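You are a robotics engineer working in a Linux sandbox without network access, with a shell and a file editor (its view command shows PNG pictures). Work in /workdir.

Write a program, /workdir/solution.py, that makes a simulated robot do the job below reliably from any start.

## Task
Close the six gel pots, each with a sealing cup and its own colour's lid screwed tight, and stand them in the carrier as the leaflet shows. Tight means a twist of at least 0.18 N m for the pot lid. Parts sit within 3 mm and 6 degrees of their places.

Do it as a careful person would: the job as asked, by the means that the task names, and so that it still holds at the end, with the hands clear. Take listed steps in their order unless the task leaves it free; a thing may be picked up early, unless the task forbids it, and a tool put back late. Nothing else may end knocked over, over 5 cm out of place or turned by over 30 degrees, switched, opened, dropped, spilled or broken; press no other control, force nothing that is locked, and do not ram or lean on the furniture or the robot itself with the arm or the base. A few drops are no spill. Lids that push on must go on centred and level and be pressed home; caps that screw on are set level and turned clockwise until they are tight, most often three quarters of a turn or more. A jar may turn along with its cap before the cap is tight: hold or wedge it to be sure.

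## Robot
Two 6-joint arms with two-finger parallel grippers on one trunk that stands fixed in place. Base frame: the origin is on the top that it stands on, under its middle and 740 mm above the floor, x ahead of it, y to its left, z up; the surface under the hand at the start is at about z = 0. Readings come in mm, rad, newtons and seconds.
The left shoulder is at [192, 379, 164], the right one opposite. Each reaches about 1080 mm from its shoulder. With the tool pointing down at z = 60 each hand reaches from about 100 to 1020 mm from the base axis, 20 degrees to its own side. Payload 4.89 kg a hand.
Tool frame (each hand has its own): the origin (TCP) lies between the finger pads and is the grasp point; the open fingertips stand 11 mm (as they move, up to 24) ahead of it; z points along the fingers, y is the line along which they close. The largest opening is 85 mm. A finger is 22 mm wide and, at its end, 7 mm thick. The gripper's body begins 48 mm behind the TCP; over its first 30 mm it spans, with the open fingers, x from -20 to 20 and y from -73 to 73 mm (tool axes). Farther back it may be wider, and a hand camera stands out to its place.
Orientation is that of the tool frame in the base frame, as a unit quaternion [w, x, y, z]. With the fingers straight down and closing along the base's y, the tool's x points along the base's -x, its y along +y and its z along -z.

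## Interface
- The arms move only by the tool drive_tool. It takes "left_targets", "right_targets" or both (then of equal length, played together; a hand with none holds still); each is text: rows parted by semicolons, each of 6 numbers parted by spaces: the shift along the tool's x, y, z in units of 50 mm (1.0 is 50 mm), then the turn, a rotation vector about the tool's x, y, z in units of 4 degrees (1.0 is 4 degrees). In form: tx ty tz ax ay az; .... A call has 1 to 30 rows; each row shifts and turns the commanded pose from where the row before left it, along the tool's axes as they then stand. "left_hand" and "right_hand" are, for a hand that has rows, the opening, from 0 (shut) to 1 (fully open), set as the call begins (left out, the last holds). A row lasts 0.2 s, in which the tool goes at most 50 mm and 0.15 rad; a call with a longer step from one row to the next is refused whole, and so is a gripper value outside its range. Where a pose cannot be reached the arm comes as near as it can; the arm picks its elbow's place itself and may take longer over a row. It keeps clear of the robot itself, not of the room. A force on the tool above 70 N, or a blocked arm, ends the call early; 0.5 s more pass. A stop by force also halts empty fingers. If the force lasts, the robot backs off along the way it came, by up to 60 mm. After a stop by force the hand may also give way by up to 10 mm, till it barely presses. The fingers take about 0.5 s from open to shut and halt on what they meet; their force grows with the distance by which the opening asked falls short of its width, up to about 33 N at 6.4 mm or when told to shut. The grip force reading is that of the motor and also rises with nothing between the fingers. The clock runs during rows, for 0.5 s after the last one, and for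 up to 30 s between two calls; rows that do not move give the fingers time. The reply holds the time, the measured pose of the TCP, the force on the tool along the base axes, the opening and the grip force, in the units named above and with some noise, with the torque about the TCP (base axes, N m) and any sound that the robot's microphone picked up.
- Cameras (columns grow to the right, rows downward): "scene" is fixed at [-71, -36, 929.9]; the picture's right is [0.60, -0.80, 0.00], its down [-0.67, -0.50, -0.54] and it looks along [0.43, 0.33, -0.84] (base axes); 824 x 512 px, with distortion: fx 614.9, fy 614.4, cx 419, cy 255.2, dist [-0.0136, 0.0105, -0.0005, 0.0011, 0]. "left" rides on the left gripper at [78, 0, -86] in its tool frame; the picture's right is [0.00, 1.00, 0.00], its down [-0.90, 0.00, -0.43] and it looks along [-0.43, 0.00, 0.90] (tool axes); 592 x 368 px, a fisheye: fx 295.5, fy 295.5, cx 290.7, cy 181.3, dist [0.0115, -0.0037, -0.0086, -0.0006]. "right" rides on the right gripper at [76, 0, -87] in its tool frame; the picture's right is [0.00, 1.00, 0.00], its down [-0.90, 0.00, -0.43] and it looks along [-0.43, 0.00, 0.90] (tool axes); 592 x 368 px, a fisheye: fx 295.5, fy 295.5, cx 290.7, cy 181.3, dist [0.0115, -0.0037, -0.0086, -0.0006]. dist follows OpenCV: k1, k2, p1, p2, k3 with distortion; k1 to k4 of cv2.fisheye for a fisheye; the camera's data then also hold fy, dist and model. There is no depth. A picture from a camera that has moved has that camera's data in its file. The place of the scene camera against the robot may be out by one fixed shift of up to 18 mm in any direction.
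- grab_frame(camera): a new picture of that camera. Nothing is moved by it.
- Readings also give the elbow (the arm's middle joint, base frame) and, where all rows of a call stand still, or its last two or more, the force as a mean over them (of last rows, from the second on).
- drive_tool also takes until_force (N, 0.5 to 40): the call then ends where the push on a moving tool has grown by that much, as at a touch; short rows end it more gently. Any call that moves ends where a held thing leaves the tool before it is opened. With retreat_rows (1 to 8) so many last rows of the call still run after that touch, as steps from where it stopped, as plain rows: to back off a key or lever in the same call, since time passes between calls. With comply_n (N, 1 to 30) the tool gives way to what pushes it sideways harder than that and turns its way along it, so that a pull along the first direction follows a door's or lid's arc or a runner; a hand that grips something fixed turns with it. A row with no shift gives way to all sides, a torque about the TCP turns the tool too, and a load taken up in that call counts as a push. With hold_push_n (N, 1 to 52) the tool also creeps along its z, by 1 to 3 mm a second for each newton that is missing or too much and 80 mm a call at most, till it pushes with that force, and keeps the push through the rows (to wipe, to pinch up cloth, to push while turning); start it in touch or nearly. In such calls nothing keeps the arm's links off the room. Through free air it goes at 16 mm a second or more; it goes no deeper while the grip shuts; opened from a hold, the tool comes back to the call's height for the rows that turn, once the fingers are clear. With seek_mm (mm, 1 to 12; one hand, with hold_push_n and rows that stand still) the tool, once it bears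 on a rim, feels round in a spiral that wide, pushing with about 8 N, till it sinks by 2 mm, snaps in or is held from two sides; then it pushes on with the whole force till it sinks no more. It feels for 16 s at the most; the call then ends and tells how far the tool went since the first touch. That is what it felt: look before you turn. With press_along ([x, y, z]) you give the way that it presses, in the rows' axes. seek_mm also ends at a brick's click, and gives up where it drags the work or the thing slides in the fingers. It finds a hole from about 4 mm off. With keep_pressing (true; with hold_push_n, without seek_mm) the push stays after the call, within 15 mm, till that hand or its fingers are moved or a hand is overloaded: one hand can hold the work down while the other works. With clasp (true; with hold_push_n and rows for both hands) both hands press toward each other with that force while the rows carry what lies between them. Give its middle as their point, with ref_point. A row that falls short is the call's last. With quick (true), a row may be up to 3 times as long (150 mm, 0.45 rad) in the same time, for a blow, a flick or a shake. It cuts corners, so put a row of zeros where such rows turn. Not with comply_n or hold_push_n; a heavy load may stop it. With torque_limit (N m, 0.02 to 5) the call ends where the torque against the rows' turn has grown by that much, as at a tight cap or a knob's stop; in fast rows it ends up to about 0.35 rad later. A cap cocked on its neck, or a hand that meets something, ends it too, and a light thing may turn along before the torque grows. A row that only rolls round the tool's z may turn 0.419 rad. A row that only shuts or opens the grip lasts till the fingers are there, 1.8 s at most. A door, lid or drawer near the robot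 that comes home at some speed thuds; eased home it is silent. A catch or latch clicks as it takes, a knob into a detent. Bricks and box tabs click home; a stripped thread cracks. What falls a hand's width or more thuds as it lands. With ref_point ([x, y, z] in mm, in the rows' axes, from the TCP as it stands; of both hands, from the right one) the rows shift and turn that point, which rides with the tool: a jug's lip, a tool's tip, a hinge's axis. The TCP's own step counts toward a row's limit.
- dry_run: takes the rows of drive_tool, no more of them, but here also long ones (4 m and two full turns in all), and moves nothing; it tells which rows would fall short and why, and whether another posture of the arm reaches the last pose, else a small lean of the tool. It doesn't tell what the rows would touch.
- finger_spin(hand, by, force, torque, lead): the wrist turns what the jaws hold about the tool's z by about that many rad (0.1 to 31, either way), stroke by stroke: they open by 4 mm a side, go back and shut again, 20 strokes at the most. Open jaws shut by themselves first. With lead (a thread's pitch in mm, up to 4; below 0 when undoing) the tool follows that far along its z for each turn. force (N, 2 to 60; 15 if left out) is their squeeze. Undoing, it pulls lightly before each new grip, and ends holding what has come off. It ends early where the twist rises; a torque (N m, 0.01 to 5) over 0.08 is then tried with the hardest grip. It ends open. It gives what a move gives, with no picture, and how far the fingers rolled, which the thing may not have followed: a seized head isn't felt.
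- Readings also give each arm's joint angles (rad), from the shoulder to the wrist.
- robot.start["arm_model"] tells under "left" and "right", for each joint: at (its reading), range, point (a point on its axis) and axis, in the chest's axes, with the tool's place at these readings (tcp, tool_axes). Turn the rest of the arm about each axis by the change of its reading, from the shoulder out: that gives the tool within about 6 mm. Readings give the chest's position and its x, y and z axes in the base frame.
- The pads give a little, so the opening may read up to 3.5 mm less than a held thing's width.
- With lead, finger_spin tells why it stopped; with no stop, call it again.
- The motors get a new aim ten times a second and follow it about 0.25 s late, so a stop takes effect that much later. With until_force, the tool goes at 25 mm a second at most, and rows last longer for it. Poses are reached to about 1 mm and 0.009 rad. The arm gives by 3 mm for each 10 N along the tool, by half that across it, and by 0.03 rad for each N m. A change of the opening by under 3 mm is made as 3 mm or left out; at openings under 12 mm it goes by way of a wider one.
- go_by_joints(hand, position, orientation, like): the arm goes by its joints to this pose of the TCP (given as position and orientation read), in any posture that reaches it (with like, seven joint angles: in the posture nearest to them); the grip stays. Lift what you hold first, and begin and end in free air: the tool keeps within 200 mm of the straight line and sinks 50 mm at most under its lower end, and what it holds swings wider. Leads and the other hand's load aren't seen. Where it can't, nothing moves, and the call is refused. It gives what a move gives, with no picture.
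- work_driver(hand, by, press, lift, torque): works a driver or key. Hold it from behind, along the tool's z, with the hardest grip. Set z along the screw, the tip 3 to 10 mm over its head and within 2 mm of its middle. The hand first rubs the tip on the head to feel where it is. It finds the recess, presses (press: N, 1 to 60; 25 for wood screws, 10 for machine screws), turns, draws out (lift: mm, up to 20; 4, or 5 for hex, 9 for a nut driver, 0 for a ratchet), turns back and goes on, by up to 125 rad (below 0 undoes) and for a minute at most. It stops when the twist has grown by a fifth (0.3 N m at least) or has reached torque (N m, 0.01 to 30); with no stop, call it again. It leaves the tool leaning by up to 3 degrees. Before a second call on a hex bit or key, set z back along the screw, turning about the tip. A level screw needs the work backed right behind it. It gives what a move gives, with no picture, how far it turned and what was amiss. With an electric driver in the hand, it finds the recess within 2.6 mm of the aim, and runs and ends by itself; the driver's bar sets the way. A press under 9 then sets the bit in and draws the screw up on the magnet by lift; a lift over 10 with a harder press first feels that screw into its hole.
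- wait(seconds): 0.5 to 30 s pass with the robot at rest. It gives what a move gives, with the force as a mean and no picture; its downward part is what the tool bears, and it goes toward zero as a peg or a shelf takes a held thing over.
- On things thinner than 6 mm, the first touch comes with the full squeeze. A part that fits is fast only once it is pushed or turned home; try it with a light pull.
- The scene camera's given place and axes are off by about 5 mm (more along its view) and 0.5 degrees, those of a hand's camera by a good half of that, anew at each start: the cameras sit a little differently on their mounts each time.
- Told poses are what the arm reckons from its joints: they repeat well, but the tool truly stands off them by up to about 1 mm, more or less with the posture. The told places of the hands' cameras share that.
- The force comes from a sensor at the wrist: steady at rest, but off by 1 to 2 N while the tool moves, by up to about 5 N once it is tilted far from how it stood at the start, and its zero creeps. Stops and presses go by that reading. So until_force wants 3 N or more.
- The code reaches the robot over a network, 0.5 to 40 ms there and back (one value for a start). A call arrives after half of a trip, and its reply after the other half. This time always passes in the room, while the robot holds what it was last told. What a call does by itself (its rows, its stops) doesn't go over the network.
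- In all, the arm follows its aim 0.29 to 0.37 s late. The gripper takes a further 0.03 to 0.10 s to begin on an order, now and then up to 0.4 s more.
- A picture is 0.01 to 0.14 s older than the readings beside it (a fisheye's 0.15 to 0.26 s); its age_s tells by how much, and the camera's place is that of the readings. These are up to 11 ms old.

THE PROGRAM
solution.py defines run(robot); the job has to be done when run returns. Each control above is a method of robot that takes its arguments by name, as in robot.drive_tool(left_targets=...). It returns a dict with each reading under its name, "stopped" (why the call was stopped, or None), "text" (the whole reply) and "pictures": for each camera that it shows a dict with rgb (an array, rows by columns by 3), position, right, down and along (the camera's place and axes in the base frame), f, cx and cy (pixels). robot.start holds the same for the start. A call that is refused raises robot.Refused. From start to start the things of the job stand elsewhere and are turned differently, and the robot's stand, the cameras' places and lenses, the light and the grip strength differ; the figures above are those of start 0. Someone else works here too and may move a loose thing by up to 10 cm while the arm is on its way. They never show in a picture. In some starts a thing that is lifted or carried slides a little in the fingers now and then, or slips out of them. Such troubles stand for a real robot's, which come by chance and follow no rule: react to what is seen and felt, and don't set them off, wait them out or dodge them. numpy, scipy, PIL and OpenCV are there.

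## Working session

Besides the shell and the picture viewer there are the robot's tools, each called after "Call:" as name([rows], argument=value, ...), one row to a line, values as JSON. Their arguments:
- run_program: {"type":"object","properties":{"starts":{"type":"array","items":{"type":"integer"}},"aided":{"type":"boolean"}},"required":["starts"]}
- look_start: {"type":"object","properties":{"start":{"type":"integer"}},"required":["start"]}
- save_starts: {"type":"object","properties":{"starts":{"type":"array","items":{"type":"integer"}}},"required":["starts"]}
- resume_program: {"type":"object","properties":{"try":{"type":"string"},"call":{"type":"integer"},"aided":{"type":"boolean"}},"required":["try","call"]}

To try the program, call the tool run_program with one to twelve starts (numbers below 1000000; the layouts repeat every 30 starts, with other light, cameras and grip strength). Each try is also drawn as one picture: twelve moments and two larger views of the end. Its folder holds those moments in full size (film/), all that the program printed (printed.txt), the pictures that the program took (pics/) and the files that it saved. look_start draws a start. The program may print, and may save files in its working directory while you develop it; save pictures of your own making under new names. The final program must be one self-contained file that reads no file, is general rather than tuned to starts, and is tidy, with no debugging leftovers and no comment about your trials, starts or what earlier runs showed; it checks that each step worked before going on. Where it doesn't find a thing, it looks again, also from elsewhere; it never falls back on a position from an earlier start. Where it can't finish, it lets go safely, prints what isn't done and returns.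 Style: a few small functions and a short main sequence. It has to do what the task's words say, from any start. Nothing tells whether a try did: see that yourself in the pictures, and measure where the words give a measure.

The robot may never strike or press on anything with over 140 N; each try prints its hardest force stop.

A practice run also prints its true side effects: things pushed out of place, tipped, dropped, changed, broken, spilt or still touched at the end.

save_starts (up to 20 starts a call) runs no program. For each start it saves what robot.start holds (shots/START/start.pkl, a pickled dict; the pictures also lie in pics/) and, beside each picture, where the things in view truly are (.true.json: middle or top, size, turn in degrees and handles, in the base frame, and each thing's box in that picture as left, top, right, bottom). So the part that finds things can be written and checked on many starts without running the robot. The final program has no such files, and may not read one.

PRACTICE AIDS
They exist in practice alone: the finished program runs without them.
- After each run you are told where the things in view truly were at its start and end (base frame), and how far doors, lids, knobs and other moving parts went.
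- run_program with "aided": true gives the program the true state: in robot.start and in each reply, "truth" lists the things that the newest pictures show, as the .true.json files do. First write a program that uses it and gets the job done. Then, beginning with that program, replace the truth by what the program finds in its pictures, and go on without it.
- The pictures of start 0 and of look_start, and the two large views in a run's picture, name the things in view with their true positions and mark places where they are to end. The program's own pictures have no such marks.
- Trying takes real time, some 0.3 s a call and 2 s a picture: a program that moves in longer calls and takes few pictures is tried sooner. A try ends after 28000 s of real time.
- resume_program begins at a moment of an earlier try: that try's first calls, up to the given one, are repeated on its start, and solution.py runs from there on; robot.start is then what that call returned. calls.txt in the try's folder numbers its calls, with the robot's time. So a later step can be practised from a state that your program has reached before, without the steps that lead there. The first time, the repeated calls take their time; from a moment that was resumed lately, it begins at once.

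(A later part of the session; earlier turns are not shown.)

```bash
cd /workdir; cat > tmp/truth.py <<'E'
import json,glob,pickle,numpy as np
def truth(i):
    out={}
    for f in glob.glob(f'shots/{i}/pics/*.true.json'):
        for t in json.load(open(f))['things']:
            out[(t['name'],tuple(t['centre']))]=t
    return list(out.values())
if __name__=='__main__':
    import matplotlib
E
python3 -c "
import sys; sys.path.insert(0,'tmp')
from truth import *
for i in range(32):
    s=pickle.load(open(f'shots/{i}/start.pkl','rb'))
    T=truth(i)
    print(i,'L',s['left_position'],'R',s['right_position'],'chest',s['chest position'],s['arm_model']['left']['point'][0],s['arm_model']['right']['point'][0], len(T))
    print('    ',' '.join(f\"{t['name'].replace(' gel pot','').replace('sealing ','').replace('pot ','')}({t['centre'][0]:.0f},{t['centre'][1]:.0f},{t['centre'][2]:.0f}{'/T%d'%t['tilt'] if t['tilt'] else ''})\" for t in sorted(T,key=lambda t:t['name'])))
"; python3 -c "import matplotlib; print(matplotlib.__version__)"; pip list 2>/dev/null
```

```text
0 L [350.3, 900.1, 299.7] R [385.5, 50.2, 306.1] chest [-0.1, -0.0, 164.1] [60.0, 420.0, 0.0] [60.0, -420.0, 0.0] 16
     lime(493,616,26) lime(375,480,26) peach(475,536,26) peach(375,550,26) plum(539,727,18) plum(375,620,26) lid(450,50,15) lid(375,-20,15) lid(489,129,15) lid(375,50,15) cup(226,482,12) cup(285,7,12) cup(220,566,12) cup(292,-75,9/T14) cup(256,645,12) cup(206,44,12)
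1 L [350.3, 895.6, 303.1] R [384.9, 52.8, 302.7] chest [0.0, 0.1, 163.9] [60.0, 420.0, 0.0] [60.0, -420.0, 0.0] 16
     lime(504,700,18) lime(375,480,26) peach(450,480,26) peach(375,550,26) plum(469,594,26) plum(375,620,26) lid(450,50,15) lid(375,-20,15) lid(450,120,15) lid(375,50,15) cup(212,603,12) cup(208,28,12) cup(284,548,12) cup(277,90,12) cup(216,506,12) cup(229,-41,12)
2 L [344.0, 521.4, 352.4] R [474.5, 2.8, 286.8] chest [0.1, -0.0, 163.8] [60.0, 420.0, 0.0] [60.0, -420.0, 0.0] 16
     lime(505,605,26) lime(375,480,26) peach(450,480,26) peach(375,550,26) plum(460,735,18) plum(375,620,26) lid(443,-67,13/T15) lid(298,-78,11/T11) lid(483,129,15) lid(375,50,15) cup(212,546,12) cup(203,82,12) cup(296,556,12) cup(298,69,12) cup(275,641,12) cup(215,-46,12)
3 L [206.8, 921.9, 354.4] R [474.3, 22.2, 309.5] chest [0.0, -0.1, 164.1] [60.0, 420.0, 0.0] [60.0, -420.0, 0.0] 16
     lime(391,727,18) lime(375,480,26) peach(490,475,26) peach(375,550,26) plum(450,550,26) plum(375,620,26) lid(450,50,15) lid(375,-20,15) lid(455,131,15) lid(375,50,15) cup(242,445,12) cup(221,77,12) cup(269,668,10/T18) cup(230,159,12) cup(231,565,12) cup(238,-7,12)
4 L [208.1, 916.4, 309.5] R [560.8, 6.2, 306.6] chest [0.3, 0.1, 164.0] [60.0, 420.0, 0.0] [60.0, -420.0, 0.0] 16
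     lime(443,752,18) lime(375,480,26) peach(599,538,18) peach(375,550,26) plum(459,558,26) plum(375,620,26) lid(451,31,15) lid(292,-79,11/T11) lid(450,120,15) lid(375,50,15) cup(298,465,12) cup(205,136,12) cup(280,612,12) cup(285,123,12) cup(212,574,12) cup(211,37,12)
5 L [428.8, 484.6, 310.4] R [466.2, 91.3, 319.4] chest [0.1, -0.1, 163.9] [60.0, 420.0, 0.0] [60.0, -420.0, 0.0] 16
     lime(540,620,22/T12) lime(375,480,26) peach(499,423,26) peach(375,550,26) plum(486,737,18) plum(375,620,26) lid(531,28,12/T13) lid(347,-65,13/T16) lid(450,120,15) lid(375,50,15) cup(197,484,11/T24) cup(225,102,12) cup(211,562,12) cup(305,118,12) cup(274,638,12) cup(267,-31,12)
6 L [350.4, 895.5, 296.0] R [473.4, 31.2, 265.9] chest [-0.1, -0.1, 164.1] [60.0, 420.0, 0.0] [60.0, -420.0, 0.0] 16
     lime(450,620,26) lime(375,480,26) peach(450,480,26) peach(375,550,26) plum(557,645,18) plum(375,620,26) lid(450,50,15) lid(375,-20,15) lid(450,120,15) lid(375,50,15) cup(286,665,11/T21) cup(270,-43,12) cup(298,531,12) cup(265,67,12) cup(216,538,12) cup(204,161,12)
7 L [391.2, 463.6, 258.6] R [471.6, 53.0, 272.8] chest [-0.0, 0.0, 164.1] [60.0, 420.0, 0.0] [60.0, -420.0, 0.0] 16
     lime(531,700,18) lime(375,480,26) peach(450,480,26) peach(375,550,26) plum(476,602,26) plum(375,620,26) lid(450,50,15) lid(383,-50,15) lid(450,120,15) lid(375,50,15) cup(298,465,12) cup(211,-46,12) cup(203,488,12) cup(298,69,12) cup(279,568,12) cup(221,101,12)
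8 L [340.6, 528.2, 311.1] R [387.6, 24.4, 347.7] chest [0.1, 0.1, 163.8] [60.0, 420.0, 0.0] [60.0, -420.0, 0.0] 16
     lime(437,749,18) lime(375,480,26) peach(532,574,24/T15) peach(375,550,26) plum(470,486,26) plum(375,620,26) lid(472,51,15) lid(268,-77,11/T11) lid(450,120,15) lid(375,50,15) cup(207,573,12) cup(212,39,12) cup(249,652,12) cup(205,108,12) cup(206,456,12) cup(298,3,12)
9 L [378.1, 479.2, 310.3] R [384.9, 47.5, 343.4] chest [0.0, 0.1, 163.9] [60.0, 420.0, 0.0] [60.0, -420.0, 0.0] 16
     lime(483,640,26) lime(375,480,26) peach(537,558,23/T13) peach(375,550,26) plum(450,550,26) plum(375,620,26) lid(450,50,15) lid(375,-20,15) lid(474,123,15) lid(375,50,15) cup(225,591,12) cup(217,103,12) cup(252,488,12) cup(250,24,12) cup(298,597,12) cup(264,-63,11/T23)
10 L [150.7, 793.8, 340.0] R [474.7, 7.4, 287.6] chest [0.1, -0.2, 164.0] [60.0, 420.0, 0.0] [60.0, -420.0, 0.0] 16
     lime(453,558,26) lime(375,380,26) peach(531,473,24/T16) peach(375,450,26) plum(450,450,26) plum(375,520,26) lid(450,-50,15) lid(193,-203,7) lid(480,27,15) lid(375,-50,15) cup(230,398,12) cup(225,-104,12) cup(233,546,12) cup(215,42,12) cup(304,401,12) cup(299,27,12)
11 L [206.8, 923.0, 258.0] R [471.6, 53.3, 252.5] chest [-0.1, -0.2, 164.0] [60.0, 420.0, 0.0] [60.0, -420.0, 0.0] 16
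     lime(536,593,23/T13) lime(375,480,26) peach(490,508,26) peach(375,550,26) plum(464,648,26) plum(375,620,26) lid(484,51,15) lid(375,-20,15) lid(450,120,15) lid(292,-76,12/T11) cup(298,465,12) cup(298,135,12) cup(231,472,12) cup(202,109,12) cup(224,578,12) cup(277,27,12)
12 L [431.3, 479.2, 316.7] R [471.6, 56.3, 285.3] chest [0.1, 0.2, 163.9] [60.0, 420.0, 0.0] [60.0, -420.0, 0.0] 16
     lime(568,624,18) lime(375,480,26) peach(492,531,26) peach(375,550,26) plum(462,658,26) plum(375,620,26) lid(450,50,15) lid(294,-83,11/T9) lid(485,128,15) lid(375,50,15) cup(256,525,12) cup(222,141,12) cup(229,613,12) cup(305,115,12) cup(298,597,12) cup(208,35,12)
13 L [207.0, 922.6, 272.3] R [474.0, 25.6, 291.1] chest [0.0, 0.1, 164.1] [60.0, 420.0, 0.0] [60.0, -420.0, 0.0] 16
     lime(502,630,26) lime(375,480,26) peach(463,472,26) peach(375,550,26) plum(425,760,18) plum(375,620,26) lid(450,50,15) lid(385,-54,15) lid(450,120,15) lid(375,50,15) cup(298,465,12) cup(292,99,12) cup(242,546,12) cup(302,-63,11/T24) cup(236,636,12) cup(223,97,12)
14 L [349.6, 900.3, 302.6] R [384.8, 50.9, 353.8] chest [0.0, 0.1, 164.0] [60.0, 420.0, 0.0] [60.0, -420.0, 0.0] 16
     lime(603,672,18) lime(375,480,26) peach(498,441,26) peach(375,550,26) plum(534,583,23/T14) plum(358,651,26) lid(456,-68,13/T14) lid(258,-130,7) lid(450,120,15) lid(375,50,15) cup(237,643,12) cup(223,185,12) cup(233,465,12) cup(293,-39,12) cup(232,547,12) cup(201,-9,12)
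15 L [369.2, 484.3, 291.9] R [474.7, 11.5, 260.9] chest [-0.1, -0.2, 164.1] [60.0, 420.0, 0.0] [60.0, -420.0, 0.0] 16
     lime(462,653,26) lime(375,480,26) peach(450,480,26) peach(375,550,26) plum(492,565,26) plum(375,620,26) lid(501,24,15) lid(375,-20,15) lid(450,120,15) lid(302,-82,11/T10) cup(298,465,12) cup(229,5,12) cup(300,581,12) cup(198,143,11/T24) cup(218,534,12) cup(298,3,12)
16 L [414.7, 492.6, 342.7] R [470.6, 62.1, 250.9] chest [0.0, -0.1, 164.1] [60.0, 420.0, 0.0] [60.0, -420.0, 0.0] 16
     lime(495,723,18) lime(375,480,26) peach(450,480,26) peach(375,550,26) plum(479,607,26) plum(375,620,26) lid(450,50,15) lid(375,-20,15) lid(492,133,15) lid(375,50,15) cup(294,492,12) cup(298,135,12) cup(204,441,12) cup(287,17,12) cup(253,617,12) cup(204,-27,12)
17 L [350.2, 900.9, 311.1] R [561.1, 10.4, 306.1] chest [0.0, 0.2, 163.9] [60.0, 420.0, 0.0] [60.0, -420.0, 0.0] 16
     lime(584,662,18) lime(375,480,26) peach(481,500,26) peach(375,550,26) plum(488,585,26) plum(375,620,26) lid(450,50,15) lid(375,-20,15) lid(450,120,15) lid(375,50,15) cup(229,622,12) cup(261,133,12) cup(241,469,12) cup(295,39,12) cup(298,597,12) cup(301,-73,9/T15)
18 L [207.9, 914.0, 297.2] R [471.8, 55.3, 279.7] chest [-0.0, -0.1, 164.0] [60.0, 420.0, 0.0] [60.0, -420.0, 0.0] 16
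     lime(538,712,18) lime(375,480,26) peach(459,537,26) peach(375,550,26) plum(598,586,18) plum(375,620,26) lid(450,50,15) lid(375,-20,15) lid(450,120,15) lid(375,50,15) cup(298,465,12) cup(274,52,12) cup(212,559,12) cup(275,-62,12/T26) cup(231,487,12) cup(212,182,12)
19 L [206.8, 921.5, 264.1] R [467.2, 83.4, 304.5] chest [-0.2, 0.0, 164.2] [60.0, 420.0, 0.0] [60.0, -420.0, 0.0] 16
     lime(486,675,23/T14) lime(375,480,26) peach(450,480,26) peach(375,550,26) plum(518,558,26) plum(375,620,26) lid(446,20,15) lid(353,-58,15) lid(487,132,15) lid(375,50,15) cup(300,646,12) cup(298,135,12) cup(211,477,12) cup(214,124,12) cup(251,563,12) cup(301,57,12)
20 L [207.6, 919.9, 314.7] R [467.1, 83.6, 349.4] chest [-0.1, -0.0, 163.8] [60.0, 420.0, 0.0] [60.0, -420.0, 0.0] 16
     lime(567,636,18) lime(375,480,26) peach(450,480,26) peach(375,550,26) plum(450,550,26) plum(375,620,26) lid(450,50,15) lid(375,-20,15) lid(450,120,15) lid(375,50,15) cup(291,563,12) cup(210,56,12) cup(284,650,12) cup(231,123,12) cup(211,486,12) cup(244,-72,9/T16)
21 L [350.5, 894.0, 292.9] R [474.7, 4.8, 297.2] chest [0.1, 0.0, 164.0] [60.0, 420.0, 0.0] [60.0, -420.0, 0.0] 16
     lime(495,682,22/T11) lime(375,480,26) peach(450,480,26) peach(375,550,26) plum(587,613,18) plum(365,675,23/T13) lid(450,50,15) lid(375,-20,15) lid(450,120,15) lid(375,50,15) cup(225,463,12) cup(239,-65,11/T21) cup(298,531,12) cup(237,103,12) cup(241,603,12) cup(217,10,12)
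22 L [208.0, 913.4, 339.7] R [387.9, 5.9, 340.4] chest [-0.0, 0.1, 164.0] [60.0, 420.0, 0.0] [60.0, -420.0, 0.0] 16
     lime(421,718,18) lime(375,480,26) peach(583,621,18) peach(375,550,26) plum(490,514,26) plum(375,620,26) lid(450,50,15) lid(377,-51,15) lid(450,120,15) lid(375,50,15) cup(219,538,12) cup(242,134,12) cup(202,464,12) cup(220,44,12) cup(266,621,12) cup(297,45,12)
23 L [207.3, 920.9, 304.1] R [473.0, 38.6, 270.3] chest [0.1, -0.0, 164.0] [60.0, 420.0, 0.0] [60.0, -420.0, 0.0] 16
     lime(450,620,26) lime(497,344,26) peach(450,480,26) peach(375,550,26) plum(545,655,18) plum(371,636,26) lid(387,-32,15) lid(304,-82,11/T10) lid(450,120,15) lid(375,50,15) cup(242,439,12) cup(227,182,12) cup(259,556,12) cup(229,33,12) cup(296,653,12) cup(298,3,12)
24 L [207.8, 910.9, 297.5] R [474.5, 16.4, 265.8] chest [-0.0, 0.1, 163.8] [60.0, 420.0, 0.0] [60.0, -420.0, 0.0] 16
     lime(465,737,18) lime(375,480,26) peach(486,475,26) peach(375,550,26) plum(450,550,26) plum(375,620,26) lid(475,26,15) lid(275,-78,11/T11) lid(475,133,15) lid(375,50,15) cup(228,477,12) cup(298,135,12) cup(298,531,12) cup(231,119,12) cup(281,667,10/T19) cup(198,-4,12/T24)
25 L [206.2, 923.2, 286.4] R [474.6, 11.4, 286.7] chest [0.0, 0.0, 164.0] [60.0, 420.0, 0.0] [60.0, -420.0, 0.0] 16
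     lime(492,496,26) lime(375,480,26) peach(565,701,18) peach(375,550,26) plum(388,762,18) plum(375,620,26) lid(430,-57,15) lid(335,-76,11/T11) lid(450,120,15) lid(375,50,15) cup(217,546,12) cup(207,-17,12) cup(291,549,12) cup(201,177,12) cup(296,638,12) cup(219,54,12)
26 L [207.4, 912.8, 312.6] R [472.3, 44.7, 249.8] chest [0.1, 0.1, 164.0] [60.0, 420.0, 0.0] [60.0, -420.0, 0.0] 16
     lime(593,648,18) lime(375,480,26) peach(456,500,26) peach(369,562,26) plum(494,593,26) plum(353,676,23/T13) lid(529,-43,12/T12) lid(252,-142,7) lid(450,120,15) lid(375,50,15) cup(213,487,12) cup(270,-52,12) cup(298,531,12) cup(264,90,12) cup(228,585,12) cup(233,180,12)
27 L [391.9, 515.9, 353.6] R [384.9, 53.4, 320.7] chest [-0.0, -0.0, 164.0] [60.0, 420.0, 0.0] [60.0, -420.0, 0.0] 16
     lime(496,633,26) lime(375,480,26) peach(496,482,26) peach(375,550,26) plum(450,550,26) plum(355,672,23/T15) lid(450,50,15) lid(306,-79,11/T10) lid(450,120,15) lid(366,6,15) cup(282,674,9/T14) cup(204,-20,12) cup(252,609,12) cup(233,166,12) cup(220,476,12) cup(212,52,12)
28 L [207.4, 917.4, 306.2] R [472.6, 42.1, 262.3] chest [-0.0, -0.0, 163.9] [60.0, 420.0, 0.0] [60.0, -420.0, 0.0] 16
     lime(539,626,22/T12) lime(375,480,26) peach(450,480,26) peach(375,550,26) plum(542,736,18) plum(371,672,24/T15) lid(450,50,15) lid(235,-112,7) lid(450,120,15) lid(375,50,15) cup(207,485,12) cup(206,177,12) cup(203,559,12) cup(214,-14,12) cup(283,619,12) cup(279,101,12)
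29 L [350.0, 898.4, 293.0] R [385.8, 46.0, 332.5] chest [-0.1, -0.0, 164.2] [60.0, 420.0, 0.0] [60.0, -420.0, 0.0] 16
     lime(515,611,26) lime(375,480,26) peach(450,480,26) peach(375,550,26) plum(450,550,26) plum(364,638,26) lid(488,46,15) lid(339,-80,11/T10) lid(450,120,15) lid(356,7,15) cup(241,513,12) cup(222,149,12) cup(208,635,12) cup(221,57,12) cup(287,588,12) cup(232,-51,12)
30 L [351.1, 886.5, 257.0] R [383.8, 60.3, 304.6] chest [0.1, 0.0, 164.0] [60.0, 420.0, 0.0] [60.0, -420.0, 0.0] 16
     lime(493,616,26) lime(375,480,26) peach(475,536,26) peach(375,550,26) plum(539,727,18) plum(375,620,26) lid(450,50,15) lid(375,-20,15) lid(489,129,15) lid(375,50,15) cup(226,482,12) cup(285,7,12) cup(220,566,12) cup(292,-75,9/T14) cup(256,645,12) cup(206,44,12)
31 L [349.8, 899.8, 258.9] R [384.7, 57.1, 326.8] chest [-0.0, 0.1, 164.1] [60.0, 420.0, 0.0] [60.0, -420.0, 0.0] 16
     lime(504,700,18) lime(375,480,26) peach(450,480,26) peach(375,550,26) plum(469,594,26) plum(375,620,26) lid(450,50,15) lid(375,-20,15) lid(450,120,15) lid(375,50,15) cup(212,603,12) cup(208,28,12) cup(284,548,12) cup(277,90,12) cup(216,506,12) cup(229,-41,12)Traceback (most recent call last):
  File "<string>", line 1, in <module>
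    import matplotlib; print(matplotlib.__version__)
    ^^^^^^^^^^^^^^^^^
ModuleNotFoundError: No module named 'matplotlib'
```

```bash
cd /workdir; python3 -c "
import cv2, numpy as np
ims=[cv2.resize(cv2.imread(f'shots/{i}/pics/000_scene.png'),None,fx=0.62,fy=0.62,interpolation=cv2.INTER_AREA) for i in range(12,30)]
cv2.imwrite('tmp/m12.png',np.vstack([np.hstack(ims[i:i+3]) for i in range(0,18,3)]))
"
```

```text
(no output)
```

View /workdir/tmp/m12.png

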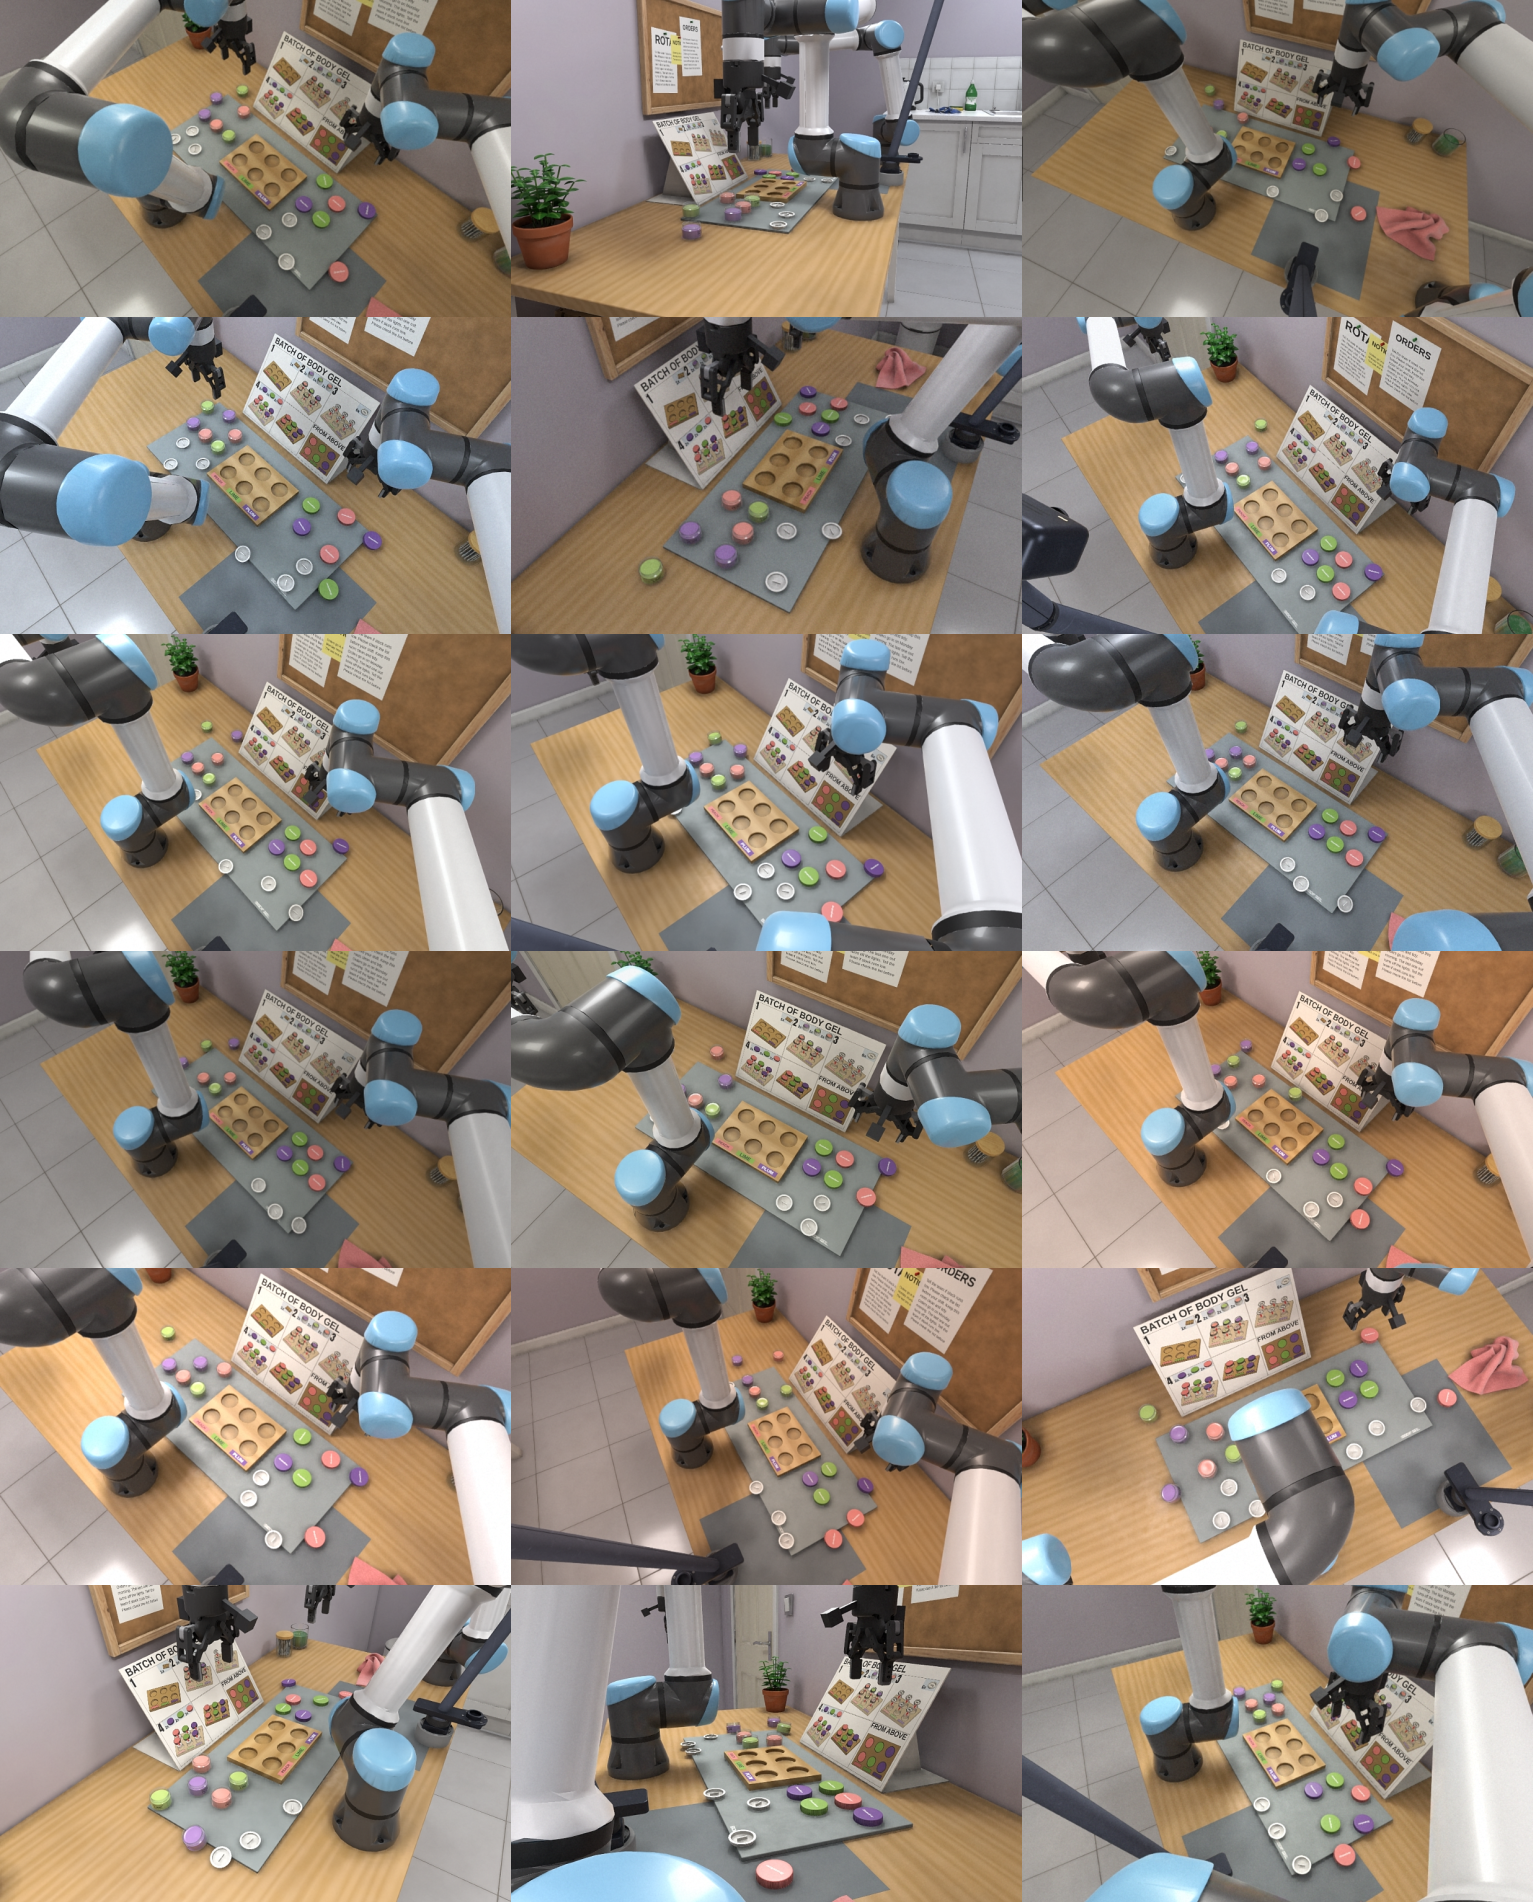

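Call:
look_start(start=10)

```text
clock: 0.0
left_position: [150.7, 793.8, 340.0]
left_orientation: [0.0, 0.0, 1.0, 0.0]
left_ft_force: [0.0, 0.0, 0.0]
left_ft_torque: [0.0, 0.0, 0.0]
left_finger_gap: 85.3
left_finger_force: 0.1
left_joint angles: [-1.689, -0.314, 0.0, 1.85, 1.534, 1.571, -1.688]
left_elbow: [81.9, 290.1, 567.7]
right_position: [474.7, 7.4, 287.6]
right_orientation: [0.0, 0.0, 1.0, 0.0]
right_ft_force: [0.0, 0.0, 0.0]
right_ft_torque: [0.0, 0.0, 0.0]
right_finger_gap: 85.3
right_finger_force: 0.0
right_joint angles: [0.574, 0.216, 0.0, 1.48, 1.696, 1.571, 0.574]
right_elbow: [133.0, -364.9, 579.1]
chest position: [0.1, -0.2, 164.0]
chest axes: [[1.0, 0.0, 0.0], [0.0, 1.0, 0.0], [0.0, 0.0, 1.0]]
pictures: runs/003_start10/pics/000_scene.png, runs/003_start10/pics/000_right.png, runs/003_start10/pics/000_left.png
```

```bash
cd /workdir; cat > tmp/lib0.py <<'E'
import numpy as np, cv2, time, pickle
from scipy.spatial.transform import Rotation as Rot
np.set_printoptions(precision=2, suppress=True, linewidth=160)
def down(yaw=0., tilt=None):
    R = Rot.from_euler('z', yaw, degrees=True).as_matrix() @ np.diag([-1., 1., -1.])
    if tilt is not None: R = Rot.from_rotvec(tilt, degrees=True).as_matrix() @ R
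    return R
class Arm:
    def __init__(s, robot, side):
        s.r, s.side = robot, side
        s.take(robot.start)
    def take(s, rep):
        s.rep = rep
        s.p = np.array(rep[s.side+'_position'], float)
        q = rep[s.side+'_orientation']
        s.R = Rot.from_quat([q[1], q[2], q[3], q[0]]).as_matrix()
        s.gap = rep[s.side+'_finger_gap']; s.f = np.array(rep[s.side+'_ft_force']); s.t = np.array(rep[s.side+'_ft_torque'])
        s.q = rep[s.side+'_joint angles']
        return rep
    def rows(s, way, step=40., astep=0.14):
        p, R = s.p.copy(), s.R.copy(); out = []
        for (p1, R1) in way:
            p1 = np.array(p1, float); R1 = R if R1 is None else R1
            w = Rot.from_matrix(R.T @ R1).as_rotvec()
            n = max(1, int(np.ceil(max(np.linalg.norm(p1-p)/step, np.linalg.norm(w)/astep))))
            d = (p1-p)/n
            for i in range(n):
                out.append(np.r_[R.T @ d/50, np.degrees(w/n)/4])
                R = R @ Rot.from_rotvec(w/n).as_matrix(); p = p+d
        return out
    def drive(s, rows, hand=None, **kw):
        for i in range(0, len(rows), 30):
            a = {s.side+'_targets': '; '.join(' '.join('%.5f' % v for v in r) for r in rows[i:i+30])}
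            if hand is not None: a[s.side+'_hand'] = float(hand)
            s.take(s.r.drive_tool(**a, **kw))
            if s.rep['stopped']: break
        return s.rep
    def go(s, p, R=None, hand=None, step=40., **kw):
        return s.drive(s.rows([(p, R)], step), hand, **kw)
    def dry(s, way):
        rows = s.rows(way, 4000, 6)
        return s.r.dry_run(**{s.side+'_targets': '; '.join(' '.join('%.5f' % v for v in r) for r in rows)})
    def show(s, tag=''):
        e = Rot.from_matrix(s.R @ np.diag([-1., 1., -1.])).as_euler('xyz', degrees=True)
        print(tag, s.side, 't', s.rep['clock'], 'p', s.p, 'e', e, 'gap', s.gap, 'gf', s.rep[s.side+'_finger_force'], 'F', s.f, 'T', np.round(s.t,3).tolist(), 'stop', s.rep['stopped'])
    def look(s):
        return s.r.grab_frame(camera=s.side)['pictures'][s.side]
E
cat tmp/lib0.py > solution.py; cat >> solution.py <<'E'
def run(robot):
    L, R = Arm(robot, 'left'), Arm(robot, 'right')
    rep = R.go([385, 280, 280], down(0, [0,-35,0])); R.show(); print(rep['text']); print(rep['pictures'].keys())
    rep = robot.grab_frame(camera='right'); print(rep['text']); print(rep.keys())
    R.go([470, 380, 230], down(0, [0,-35,0])); R.show(); R.look()
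    R.go([470, 220, 230], down(0, [0,-35,0])); R.show(); R.look()
    R.go([400, 300, 130], down(0)); R.show(); R.look()
    R.go([400, 60, 130], down(0)); R.show(); R.look()
    R.go([375, 50, 60], down(0)); R.show(); R.look()
    R.go([285, 7, 50], down(0)); R.show(); R.look()
    R.go([285, 7, 250], down(0)); R.show()
    L.take(R.rep)
    L.go([400, 560, 200], down(0)); L.show(); L.look()
    L.go([375, 480, 90], down(0)); L.show(); L.look()
    L.go([375, 550, 200], down(0)); L.show()
    for p in ([226,482,20],[200,440,20],[298,465,20],[212,560,20]):
        for yaw in (0, 90, -90, 179):
            r = L.dry([([p[0],p[1],200],down(yaw)),(p,down(yaw))])
            print(p,yaw,r['text'])
    print(r.keys())
    R.take(L.rep)
    for p in ([226,482,20],[200,440,20],[298,465,20],[212,560,20],[430,380,40]):
        r = R.dry([([p[0],p[1],200],down(0)),(p,down(0))])
        print('R',p,r['text'])
E
```

```text
(no output)
```

Call:
run_program(starts=[0], aided=true)

```text
start 0: the program ran to its end; ended at 18 s after 41 calls; force stops 0; side effects: none; picture: runs/004_start0/film.png
truly, at the start (base frame, mm): peach gel pot middle [475.0, 536.0, 26.0], turned -27.0 degrees; sealing cup middle [226.0, 482.0, 12.0], turned 17.0 degrees; peach gel pot middle [375.0, 550.0, 26.0], turned -90.0 degrees; sealing cup middle [285.0, 7.0, 12.0], turned -4.0 degrees; lime gel pot middle [493.0, 616.0, 26.0], turned 161.0 degrees; sealing cup middle [220.0, 566.0, 12.0], turned -21.0 degrees; lime gel pot middle [375.0, 480.0, 26.0], turned -115.0 degrees; sealing cup middle [292.0, -75.0, 9.0], turned -87.0 degrees; plum gel pot middle [539.0, 727.0, 18.0], turned 133.0 degrees; sealing cup middle [256.0, 645.0, 12.0], turned -155.0 degrees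; plum gel pot middle [375.0, 620.0, 26.0], turned -65.0 degrees; sealing cup middle [206.0, 44.0, 12.0], turned -175.0 degrees; pot lid middle [450.0, 50.0, 15.0], turned -90.0 degrees; pot lid middle [375.0, -20.0, 15.0], turned -90.0 degrees; pot lid middle [489.0, 129.0, 15.0], turned -51.0 degrees; pot lid middle [375.0, 50.0, 15.0], turned -90.0 degrees
truly, at the end (base frame, mm): peach gel pot middle [475.0, 536.0, 26.0], turned -27.0 degrees; sealing cup middle [226.0, 482.0, 12.0], turned 17.0 degrees; peach gel pot middle [375.0, 550.0, 26.0], turned -90.0 degrees; sealing cup middle [285.0, 7.0, 12.0], turned -4.0 degrees; lime gel pot middle [493.0, 616.0, 26.0], turned 161.0 degrees; sealing cup middle [220.0, 566.0, 12.0], turned -21.0 degrees; lime gel pot middle [375.0, 480.0, 26.0], turned -115.0 degrees; sealing cup middle [292.0, -75.0, 9.0], turned -87.0 degrees; plum gel pot middle [539.0, 727.0, 18.0], turned 133.0 degrees; sealing cup middle [256.0, 645.0, 12.0], turned -155.0 degrees; plum gel pot middle [375.0, 620.0, 26.0], turned -65.0 degrees; sealing cup middle [206.0, 44.0, 12.0], turned -175.0 degrees; pot lid middle [450.0, 50.0, 15.0], turned -90.0 degrees; pot lid middle [375.0, -20.0, 15.0], turned -90.0 degrees; pot lid middle [489.0, 129.0, 15.0], turned -51.0 degrees; pot lid middle [375.0, 50.0, 15.0], turned -90.0 degrees
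osture reaches the last pose from here; it does with the tool turned by [-0.262, 0.0, 0.0] rad about the base axes)
[298, 465, 20] 90 left hand would fall short: row 2 (row 2: the arm would meet the robot's body; short by 17.0 mm and 0.0 rad; no clear posture reaches the last pose from here; it does with the tool turned by [-0.262, 0.0, 0.0] rad about the base axes)
[298, 465, 20] -90 left hand would fall short: row 2 (row 2: the arm would meet the robot's body; short by 17.0 mm and 0.0 rad; no clear posture reaches the last pose from here; it does with the tool turned by [0.0, 0.262, 0.0] rad about the base axes)
[298, 465, 20] 179 left hand would fall short: row 2 (row 2: the arm would meet the robot's body; short by 17.0 mm and 0.0 rad; no clear posture reaches the last pose from here; it does with the tool turned by [0.175, -0.192, 0.0] rad about the base axes)
[212, 560, 20] 0 left hand would fall short: row 2 (row 2: the arm would meet the robot's body; short by 136.0 mm and 0.0 rad; another posture of the arm reaches the last pose)
[212, 560, 20] 90 left hand would fall short: row 2 (row 2: the arm would meet the robot's body; short by 111.0 mm and 0.0 rad; no clear posture reaches the last pose from here; it does with the tool turned by [-0.192, 0.192, 0.0] rad about the base axes)
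[212, 560, 20] -90 left hand would fall short: row 2 (row 2: the arm would meet the robot's body; short by 48.0 mm and 0.0 rad; another posture of the arm reaches the last pose)
[212, 560, 20] 179 left hand would fall short: row 2 (row 2: the arm would meet the robot's body; short by 136.0 mm and 0.0 rad; another posture of the arm reaches the last pose)
dict_keys(['stopped', 'text', 'left hand would fall short', 'truth', 'pictures'])
R [226, 482, 20] right hand would fall short: row 1, 2 (row 1: the arm would meet the other arm; short by 237.0 mm and 0.0 rad; no clear posture reaches the last pose from here)
R [200, 440, 20] right hand would fall short: row 1, 2 (row 1: the arm would meet the other arm; short by 219.0 mm and 0.0 rad; no clear posture reaches the last pose from here)
R [298, 465, 20] right hand would fall short: row 1, 2 (row 1: the arm would meet the other arm; short by 85.0 mm and 0.0 rad; another posture of the arm reaches the last pose)
R [212, 560, 20] right hand would fall short: row 1, 2 (row 1: the arm would meet the other arm; short by 319.0 mm and 0.0 rad; no clear posture reaches the last pose from here)
R [430, 380, 40] every row is in reach
```

```bash
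cd /workdir; ls runs/004_start0 runs/004_start0/pics; cut -c1-260 runs/004_start0/printed.txt | head -70; cat runs/004_start0/calls.txt | cut -c1-150 | head -8
```

```text
runs/004_start0:
calls.txt
film
film.png
pics
printed.txt
solution.py

runs/004_start0/pics:
000_left.json
000_left.png
000_right.json
000_right.png
000_scene.json
000_scene.png
002_right.json
002_right.png
004_right.json
004_right.png
006_right.json
006_right.png
009_right.json
009_right.png
011_right.json
011_right.png
013_right.json
013_right.png
015_right.json
015_right.png
019_left.json
019_left.png
021_left.json
021_left.png
 right t 2.0 p [384.7 279.9 279.7] e [ -0.18 -34.91   0.18] gap 85.1 gf 0.0 F [1.5 0.1 0.1] T [-0.06, 0.18, -0.05] stop None
clock: 2.0
left_position: [350.2, 900.2, 299.6]
left_orientation: [0.0, 0.0, 1.0, 0.0]
left_ft_force: [0.0, 0.3, 0.0]
left_ft_torque: [-0.03, 0.0, 0.0]
left_finger_gap: 85.1
left_finger_force: 0.0
left_joint angles: [-1.269, 0.129, 0.0, 1.553, 1.682, 1.571, -1.269]
left_elbow: [83.0, 471.0, 585.1]
right_position: [384.7, 279.9, 279.7]
right_orientation: [0.3, -0.001, 0.954, -0.001]
right_ft_force: [1.5, 0.1, 0.1]
right_ft_torque: [-0.06, 0.18, -0.05]
right_finger_gap: 85.1
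right_finger_force: 0.0
right_joint angles: [1.124, 0.574, 0.0, 1.18, 2.046, 2.114, 1.04]
right_elbow: [152.9, -209.0, 521.1]
right joints allow a turn about the tool's z of: [1.92, -4.014]
chest position: [-0.1, -0.0, 164.1]
chest axes: [[1.0, 0.0001, 0.0], [-0.0001, 1.0, 0.0], [0.0, 0.0, 1.0]]
dict_keys([])
taken
dict_keys(['stopped', 'text', 'taken', 'truth', 'pictures'])
 right t 3.5 p [470.3 379.4 230.5] e [ -0.18 -34.91   0.18] gap 85.1 gf 0.0 F [1.3 0.5 0.3] T [-0.12, 0.16, -0.09] stop None
 right t 5.0 p [469.  220.6 229.6] e [  0.75 -35.27  -0.48] gap 85.1 gf 0.0 F [1.2 0.3 0.8] T [-0.09, 0.2, -0.06] stop None
 right t 6.8 p [400.  299.3 129.5] e [-0.34  0.23 -0.34] gap 85.1 gf 0.1 F [0.1 0.1 0.1] T [0.01, 0.01, -0.02] stop None
 right t 8.7 p [401.3  59.4 128.8] e [0.46 0.11 0.23] gap 85.1 gf 0.1 F [ 0.3 -0.1  0.6] T [0.01, 0.03, -0.02] stop None
 right t 9.7 p [376.   50.2  61.2] e [-0.34 -0.34  0.23] gap 85.1 gf 0.0 F [-0.1  0.3  0.2] T [-0.03, -0.04, -0.01] stop None
 right t 11.0 p [284.4   6.9  49.8] e [ 0.    0.   -0.34] gap 85.1 gf 0.1 F [ 0.   0.2 -0.1] T [-0.01, 0.0, -0.02] stop None
 right t 12.9 p [284.7   7.3 250.3] e [-0.11  0.23  0.23] gap 85.1 gf 0.1 F [ 0.  -0.3 -0.3] T [0.03, -0.02, -0.03] stop None
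 left t 15.3 p [399.5 559.5 199.8] e [0.23 0.   0.  ] gap 85.1 gf 0.0 F [0.8 0.4 1. ] T [-0.06, 0.14, -0.01] stop None
 left t 16.8 p [374.7 479.9  90.1] e [0.11 0.   0.  ] gap 85.1 gf 0.1 F [1.  0.6 1.4] T [-0.08, 0.14, 0.01] stop None
 left t 18.3 p [375.1 550.8 199.6] e [-0.34  0.    0.  ] gap 85.1 gf 0.0 F [0.7 0.5 0.8] T [-0.07, 0.11, 0.0] stop None
[226, 482, 20] 0 left hand would fall short: row 1, 2 (row 1: the arm would meet the robot's body; short by 18.0 mm and 0.0 rad; no clear posture reaches the last pose from here; it does with the tool turned by [0.192, 0.192, 0.0] rad about the base axes)
[226, 482, 20] 90 left hand would fall short: row 1, 2 (row 1: the arm would meet the robot's body; short by 17.0 mm and 0.175 rad; no clear posture reaches the last pose from here; it does with the tool turned by [-0.367, 0.367, 0.0] rad about the base axes)
[226, 482, 20] -90 left hand would fall short: row 1, 2 (row 1: the arm would meet the robot's body; short by 17.0 mm and 0.175 rad; no clear posture reaches the last pose from here; it does with the tool turned by [0.192, 0.192, 0.0] rad about the base axes)
[226, 482, 20] 179 left hand would fall short: row 1, 2 (row 1: the arm would meet the robot's body; short by 18.0 mm and 0.349 rad; no clear posture reaches the last pose from here; it does with the tool turned by [0.192, 0.175, 0.0] rad about the base axes)
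[200, 440, 20] 0 left hand would fall short: row 1, 2 (row 1: the arm would meet the robot's body; short by 60.0 mm and 0.0 rad; no clear posture reaches the last pose from here; it does with the tool turned by [0.0, 0.524, 0.0] rad about the base axes)
[200, 440, 20] 90 left hand would fall short: row 1, 2 (row 1: the arm would meet the robot's body; short by 60.0 mm and 0.454 rad; no clear posture reaches the last pose from here)
[200, 440, 20] -90 left hand would fall short: row 1, 2 (row 1: the arm would meet the robot's body; short by 60.0 mm and 0.454 rad; no clear posture reaches the last pose from here)
[200, 440, 20] 179 left hand would fall short: row 1, 2 (row 1: the arm would meet the robot's body; short by 60.0 mm and 0.908 rad; no clear posture reaches the last pose from here; it does with the tool turned by [0.192, 0.175, 0.0] rad about the base axes)
[298, 465, 20] 0 left hand would fall short: row 2 (row 2: the arm would meet the robot's body; short by 17.0 mm and 0.0 rad; no clear posture reaches the last pose from here; it does with the tool turned by [-0.262, 0.0, 0.0] rad about the base axes)
[298, 465, 20] 90 left hand would fall short: row 2 (row 2: the arm would meet the robot's body; short by 17.0 mm and 0.0 rad; no clear posture reaches the last pose from here; it does with the tool turned by [-0.262, 0.0, 0.0] rad about the base axes)
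[298, 465, 20] -90 left hand would fall short: row 2 (row 2: the arm would meet the robot's body; short by 17.0 mm and 0.0 rad; no clear posture reaches the last pose from here; it does with the tool turned by [0.0, 0.262, 0.0] rad about the base axes)
[298, 465, 20] 179 left hand would fall short: row 2 (row 2: the arm would meet the robot's body; short by 17.0 mm and 0.0 rad; no clear posture reaches the last pose from here; it does with the tool turned by [0.175, -0.192, 0.0] rad about the base axes)
[212, 560, 20] 0 left hand would fall short: row 2 (row 2: the arm would meet the robot's body; short by 136.0 mm and 0.0 rad; another posture of the arm reaches the last pose)
[212, 560, 20] 90 left hand would fall short: row 2 (row 2: the arm would meet the robot's body; short by 111.0 mm and 0.0 rad; no clear posture reaches the last pose from here; it does with the tool turned by [-0.192, 0.192, 0.0] rad about the base axes)
[212, 560, 20] -90 left hand would fall short: row 2 (row 2: the arm would meet the robot's body; short by 48.0 mm and 0.0 rad; another posture of the arm reaches the last pose)
[212, 560, 20] 179 left hand would fall short: row 2 (row 2: the arm would meet the robot's body; short by 136.0 mm and 0.0 rad; another posture of the arm reaches the last pose)
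dict_keys(['stopped', 'text', 'left hand would fall short', 'truth', 'pictures'])
R [226, 482, 20] right hand would fall short: row 1, 2 (row 1: the arm would meet the other arm; short by 237.0 mm and 0.0 rad; no clear posture reaches the last pose from here)
R [200, 440, 20] right hand would fall short: row 1, 2 (row 1: the arm would meet the other arm; short by 219.0 mm and 0.0 rad; no clear posture reaches the last pose from here)
R [298, 465, 20] right hand would fall short: row 1, 2 (row 1: the arm would meet the other arm; short by 85.0 mm and 0.0 rad; another posture of the arm reaches the last pose)
R [212, 560, 20] right hand would fall short: row 1, 2 (row 1: the arm would meet the other arm; short by 319.0 mm and 0.0 rad; no clear posture reaches the last pose from here)
R [430, 380, 40] every row is in reach
1 2.0 s drive_tool
2 2.0 s grab_frame
3 3.5 s drive_tool
4 3.5 s grab_frame
5 5.0 s drive_tool
6 5.0 s grab_frame
7 6.8 s drive_tool
8 6.8 s grab_frame
```

```bash
cd /workdir; cat > tmp/mont.py <<'E'
import sys, cv2, numpy as np
# usage: mont.py out scale cols files...
out, sc, cols = sys.argv[1], float(sys.argv[2]), int(sys.argv[3])
ims=[]
for f in sys.argv[4:]:
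    im=cv2.resize(cv2.imread(f),None,fx=sc,fy=sc,interpolation=cv2.INTER_CUBIC if sc>1 else cv2.INTER_AREA)
    cv2.putText(im,f.split('/')[-1],(4,14),0,0.45,(0,255,255),1); ims.append(im)
h=max(i.shape[0] for i in ims); w=max(i.shape[1] for i in ims)
ims=[cv2.copyMakeBorder(i,0,h-i.shape[0],0,w-i.shape[1],0) for i in ims]
while len(ims)%cols: ims.append(np.zeros_like(ims[0]))
cv2.imwrite(out,np.vstack([np.hstack(ims[i:i+cols]) for i in range(0,len(ims),cols)]))
E
P=runs/004_start0/pics; python3 tmp/mont.py tmp/a.png 1.5 2 $P/004_right.png $P/006_right.png $P/009_right.png $P/013_right.png $P/015_right.png $P/021_left.png
```

```text
(no output)
```

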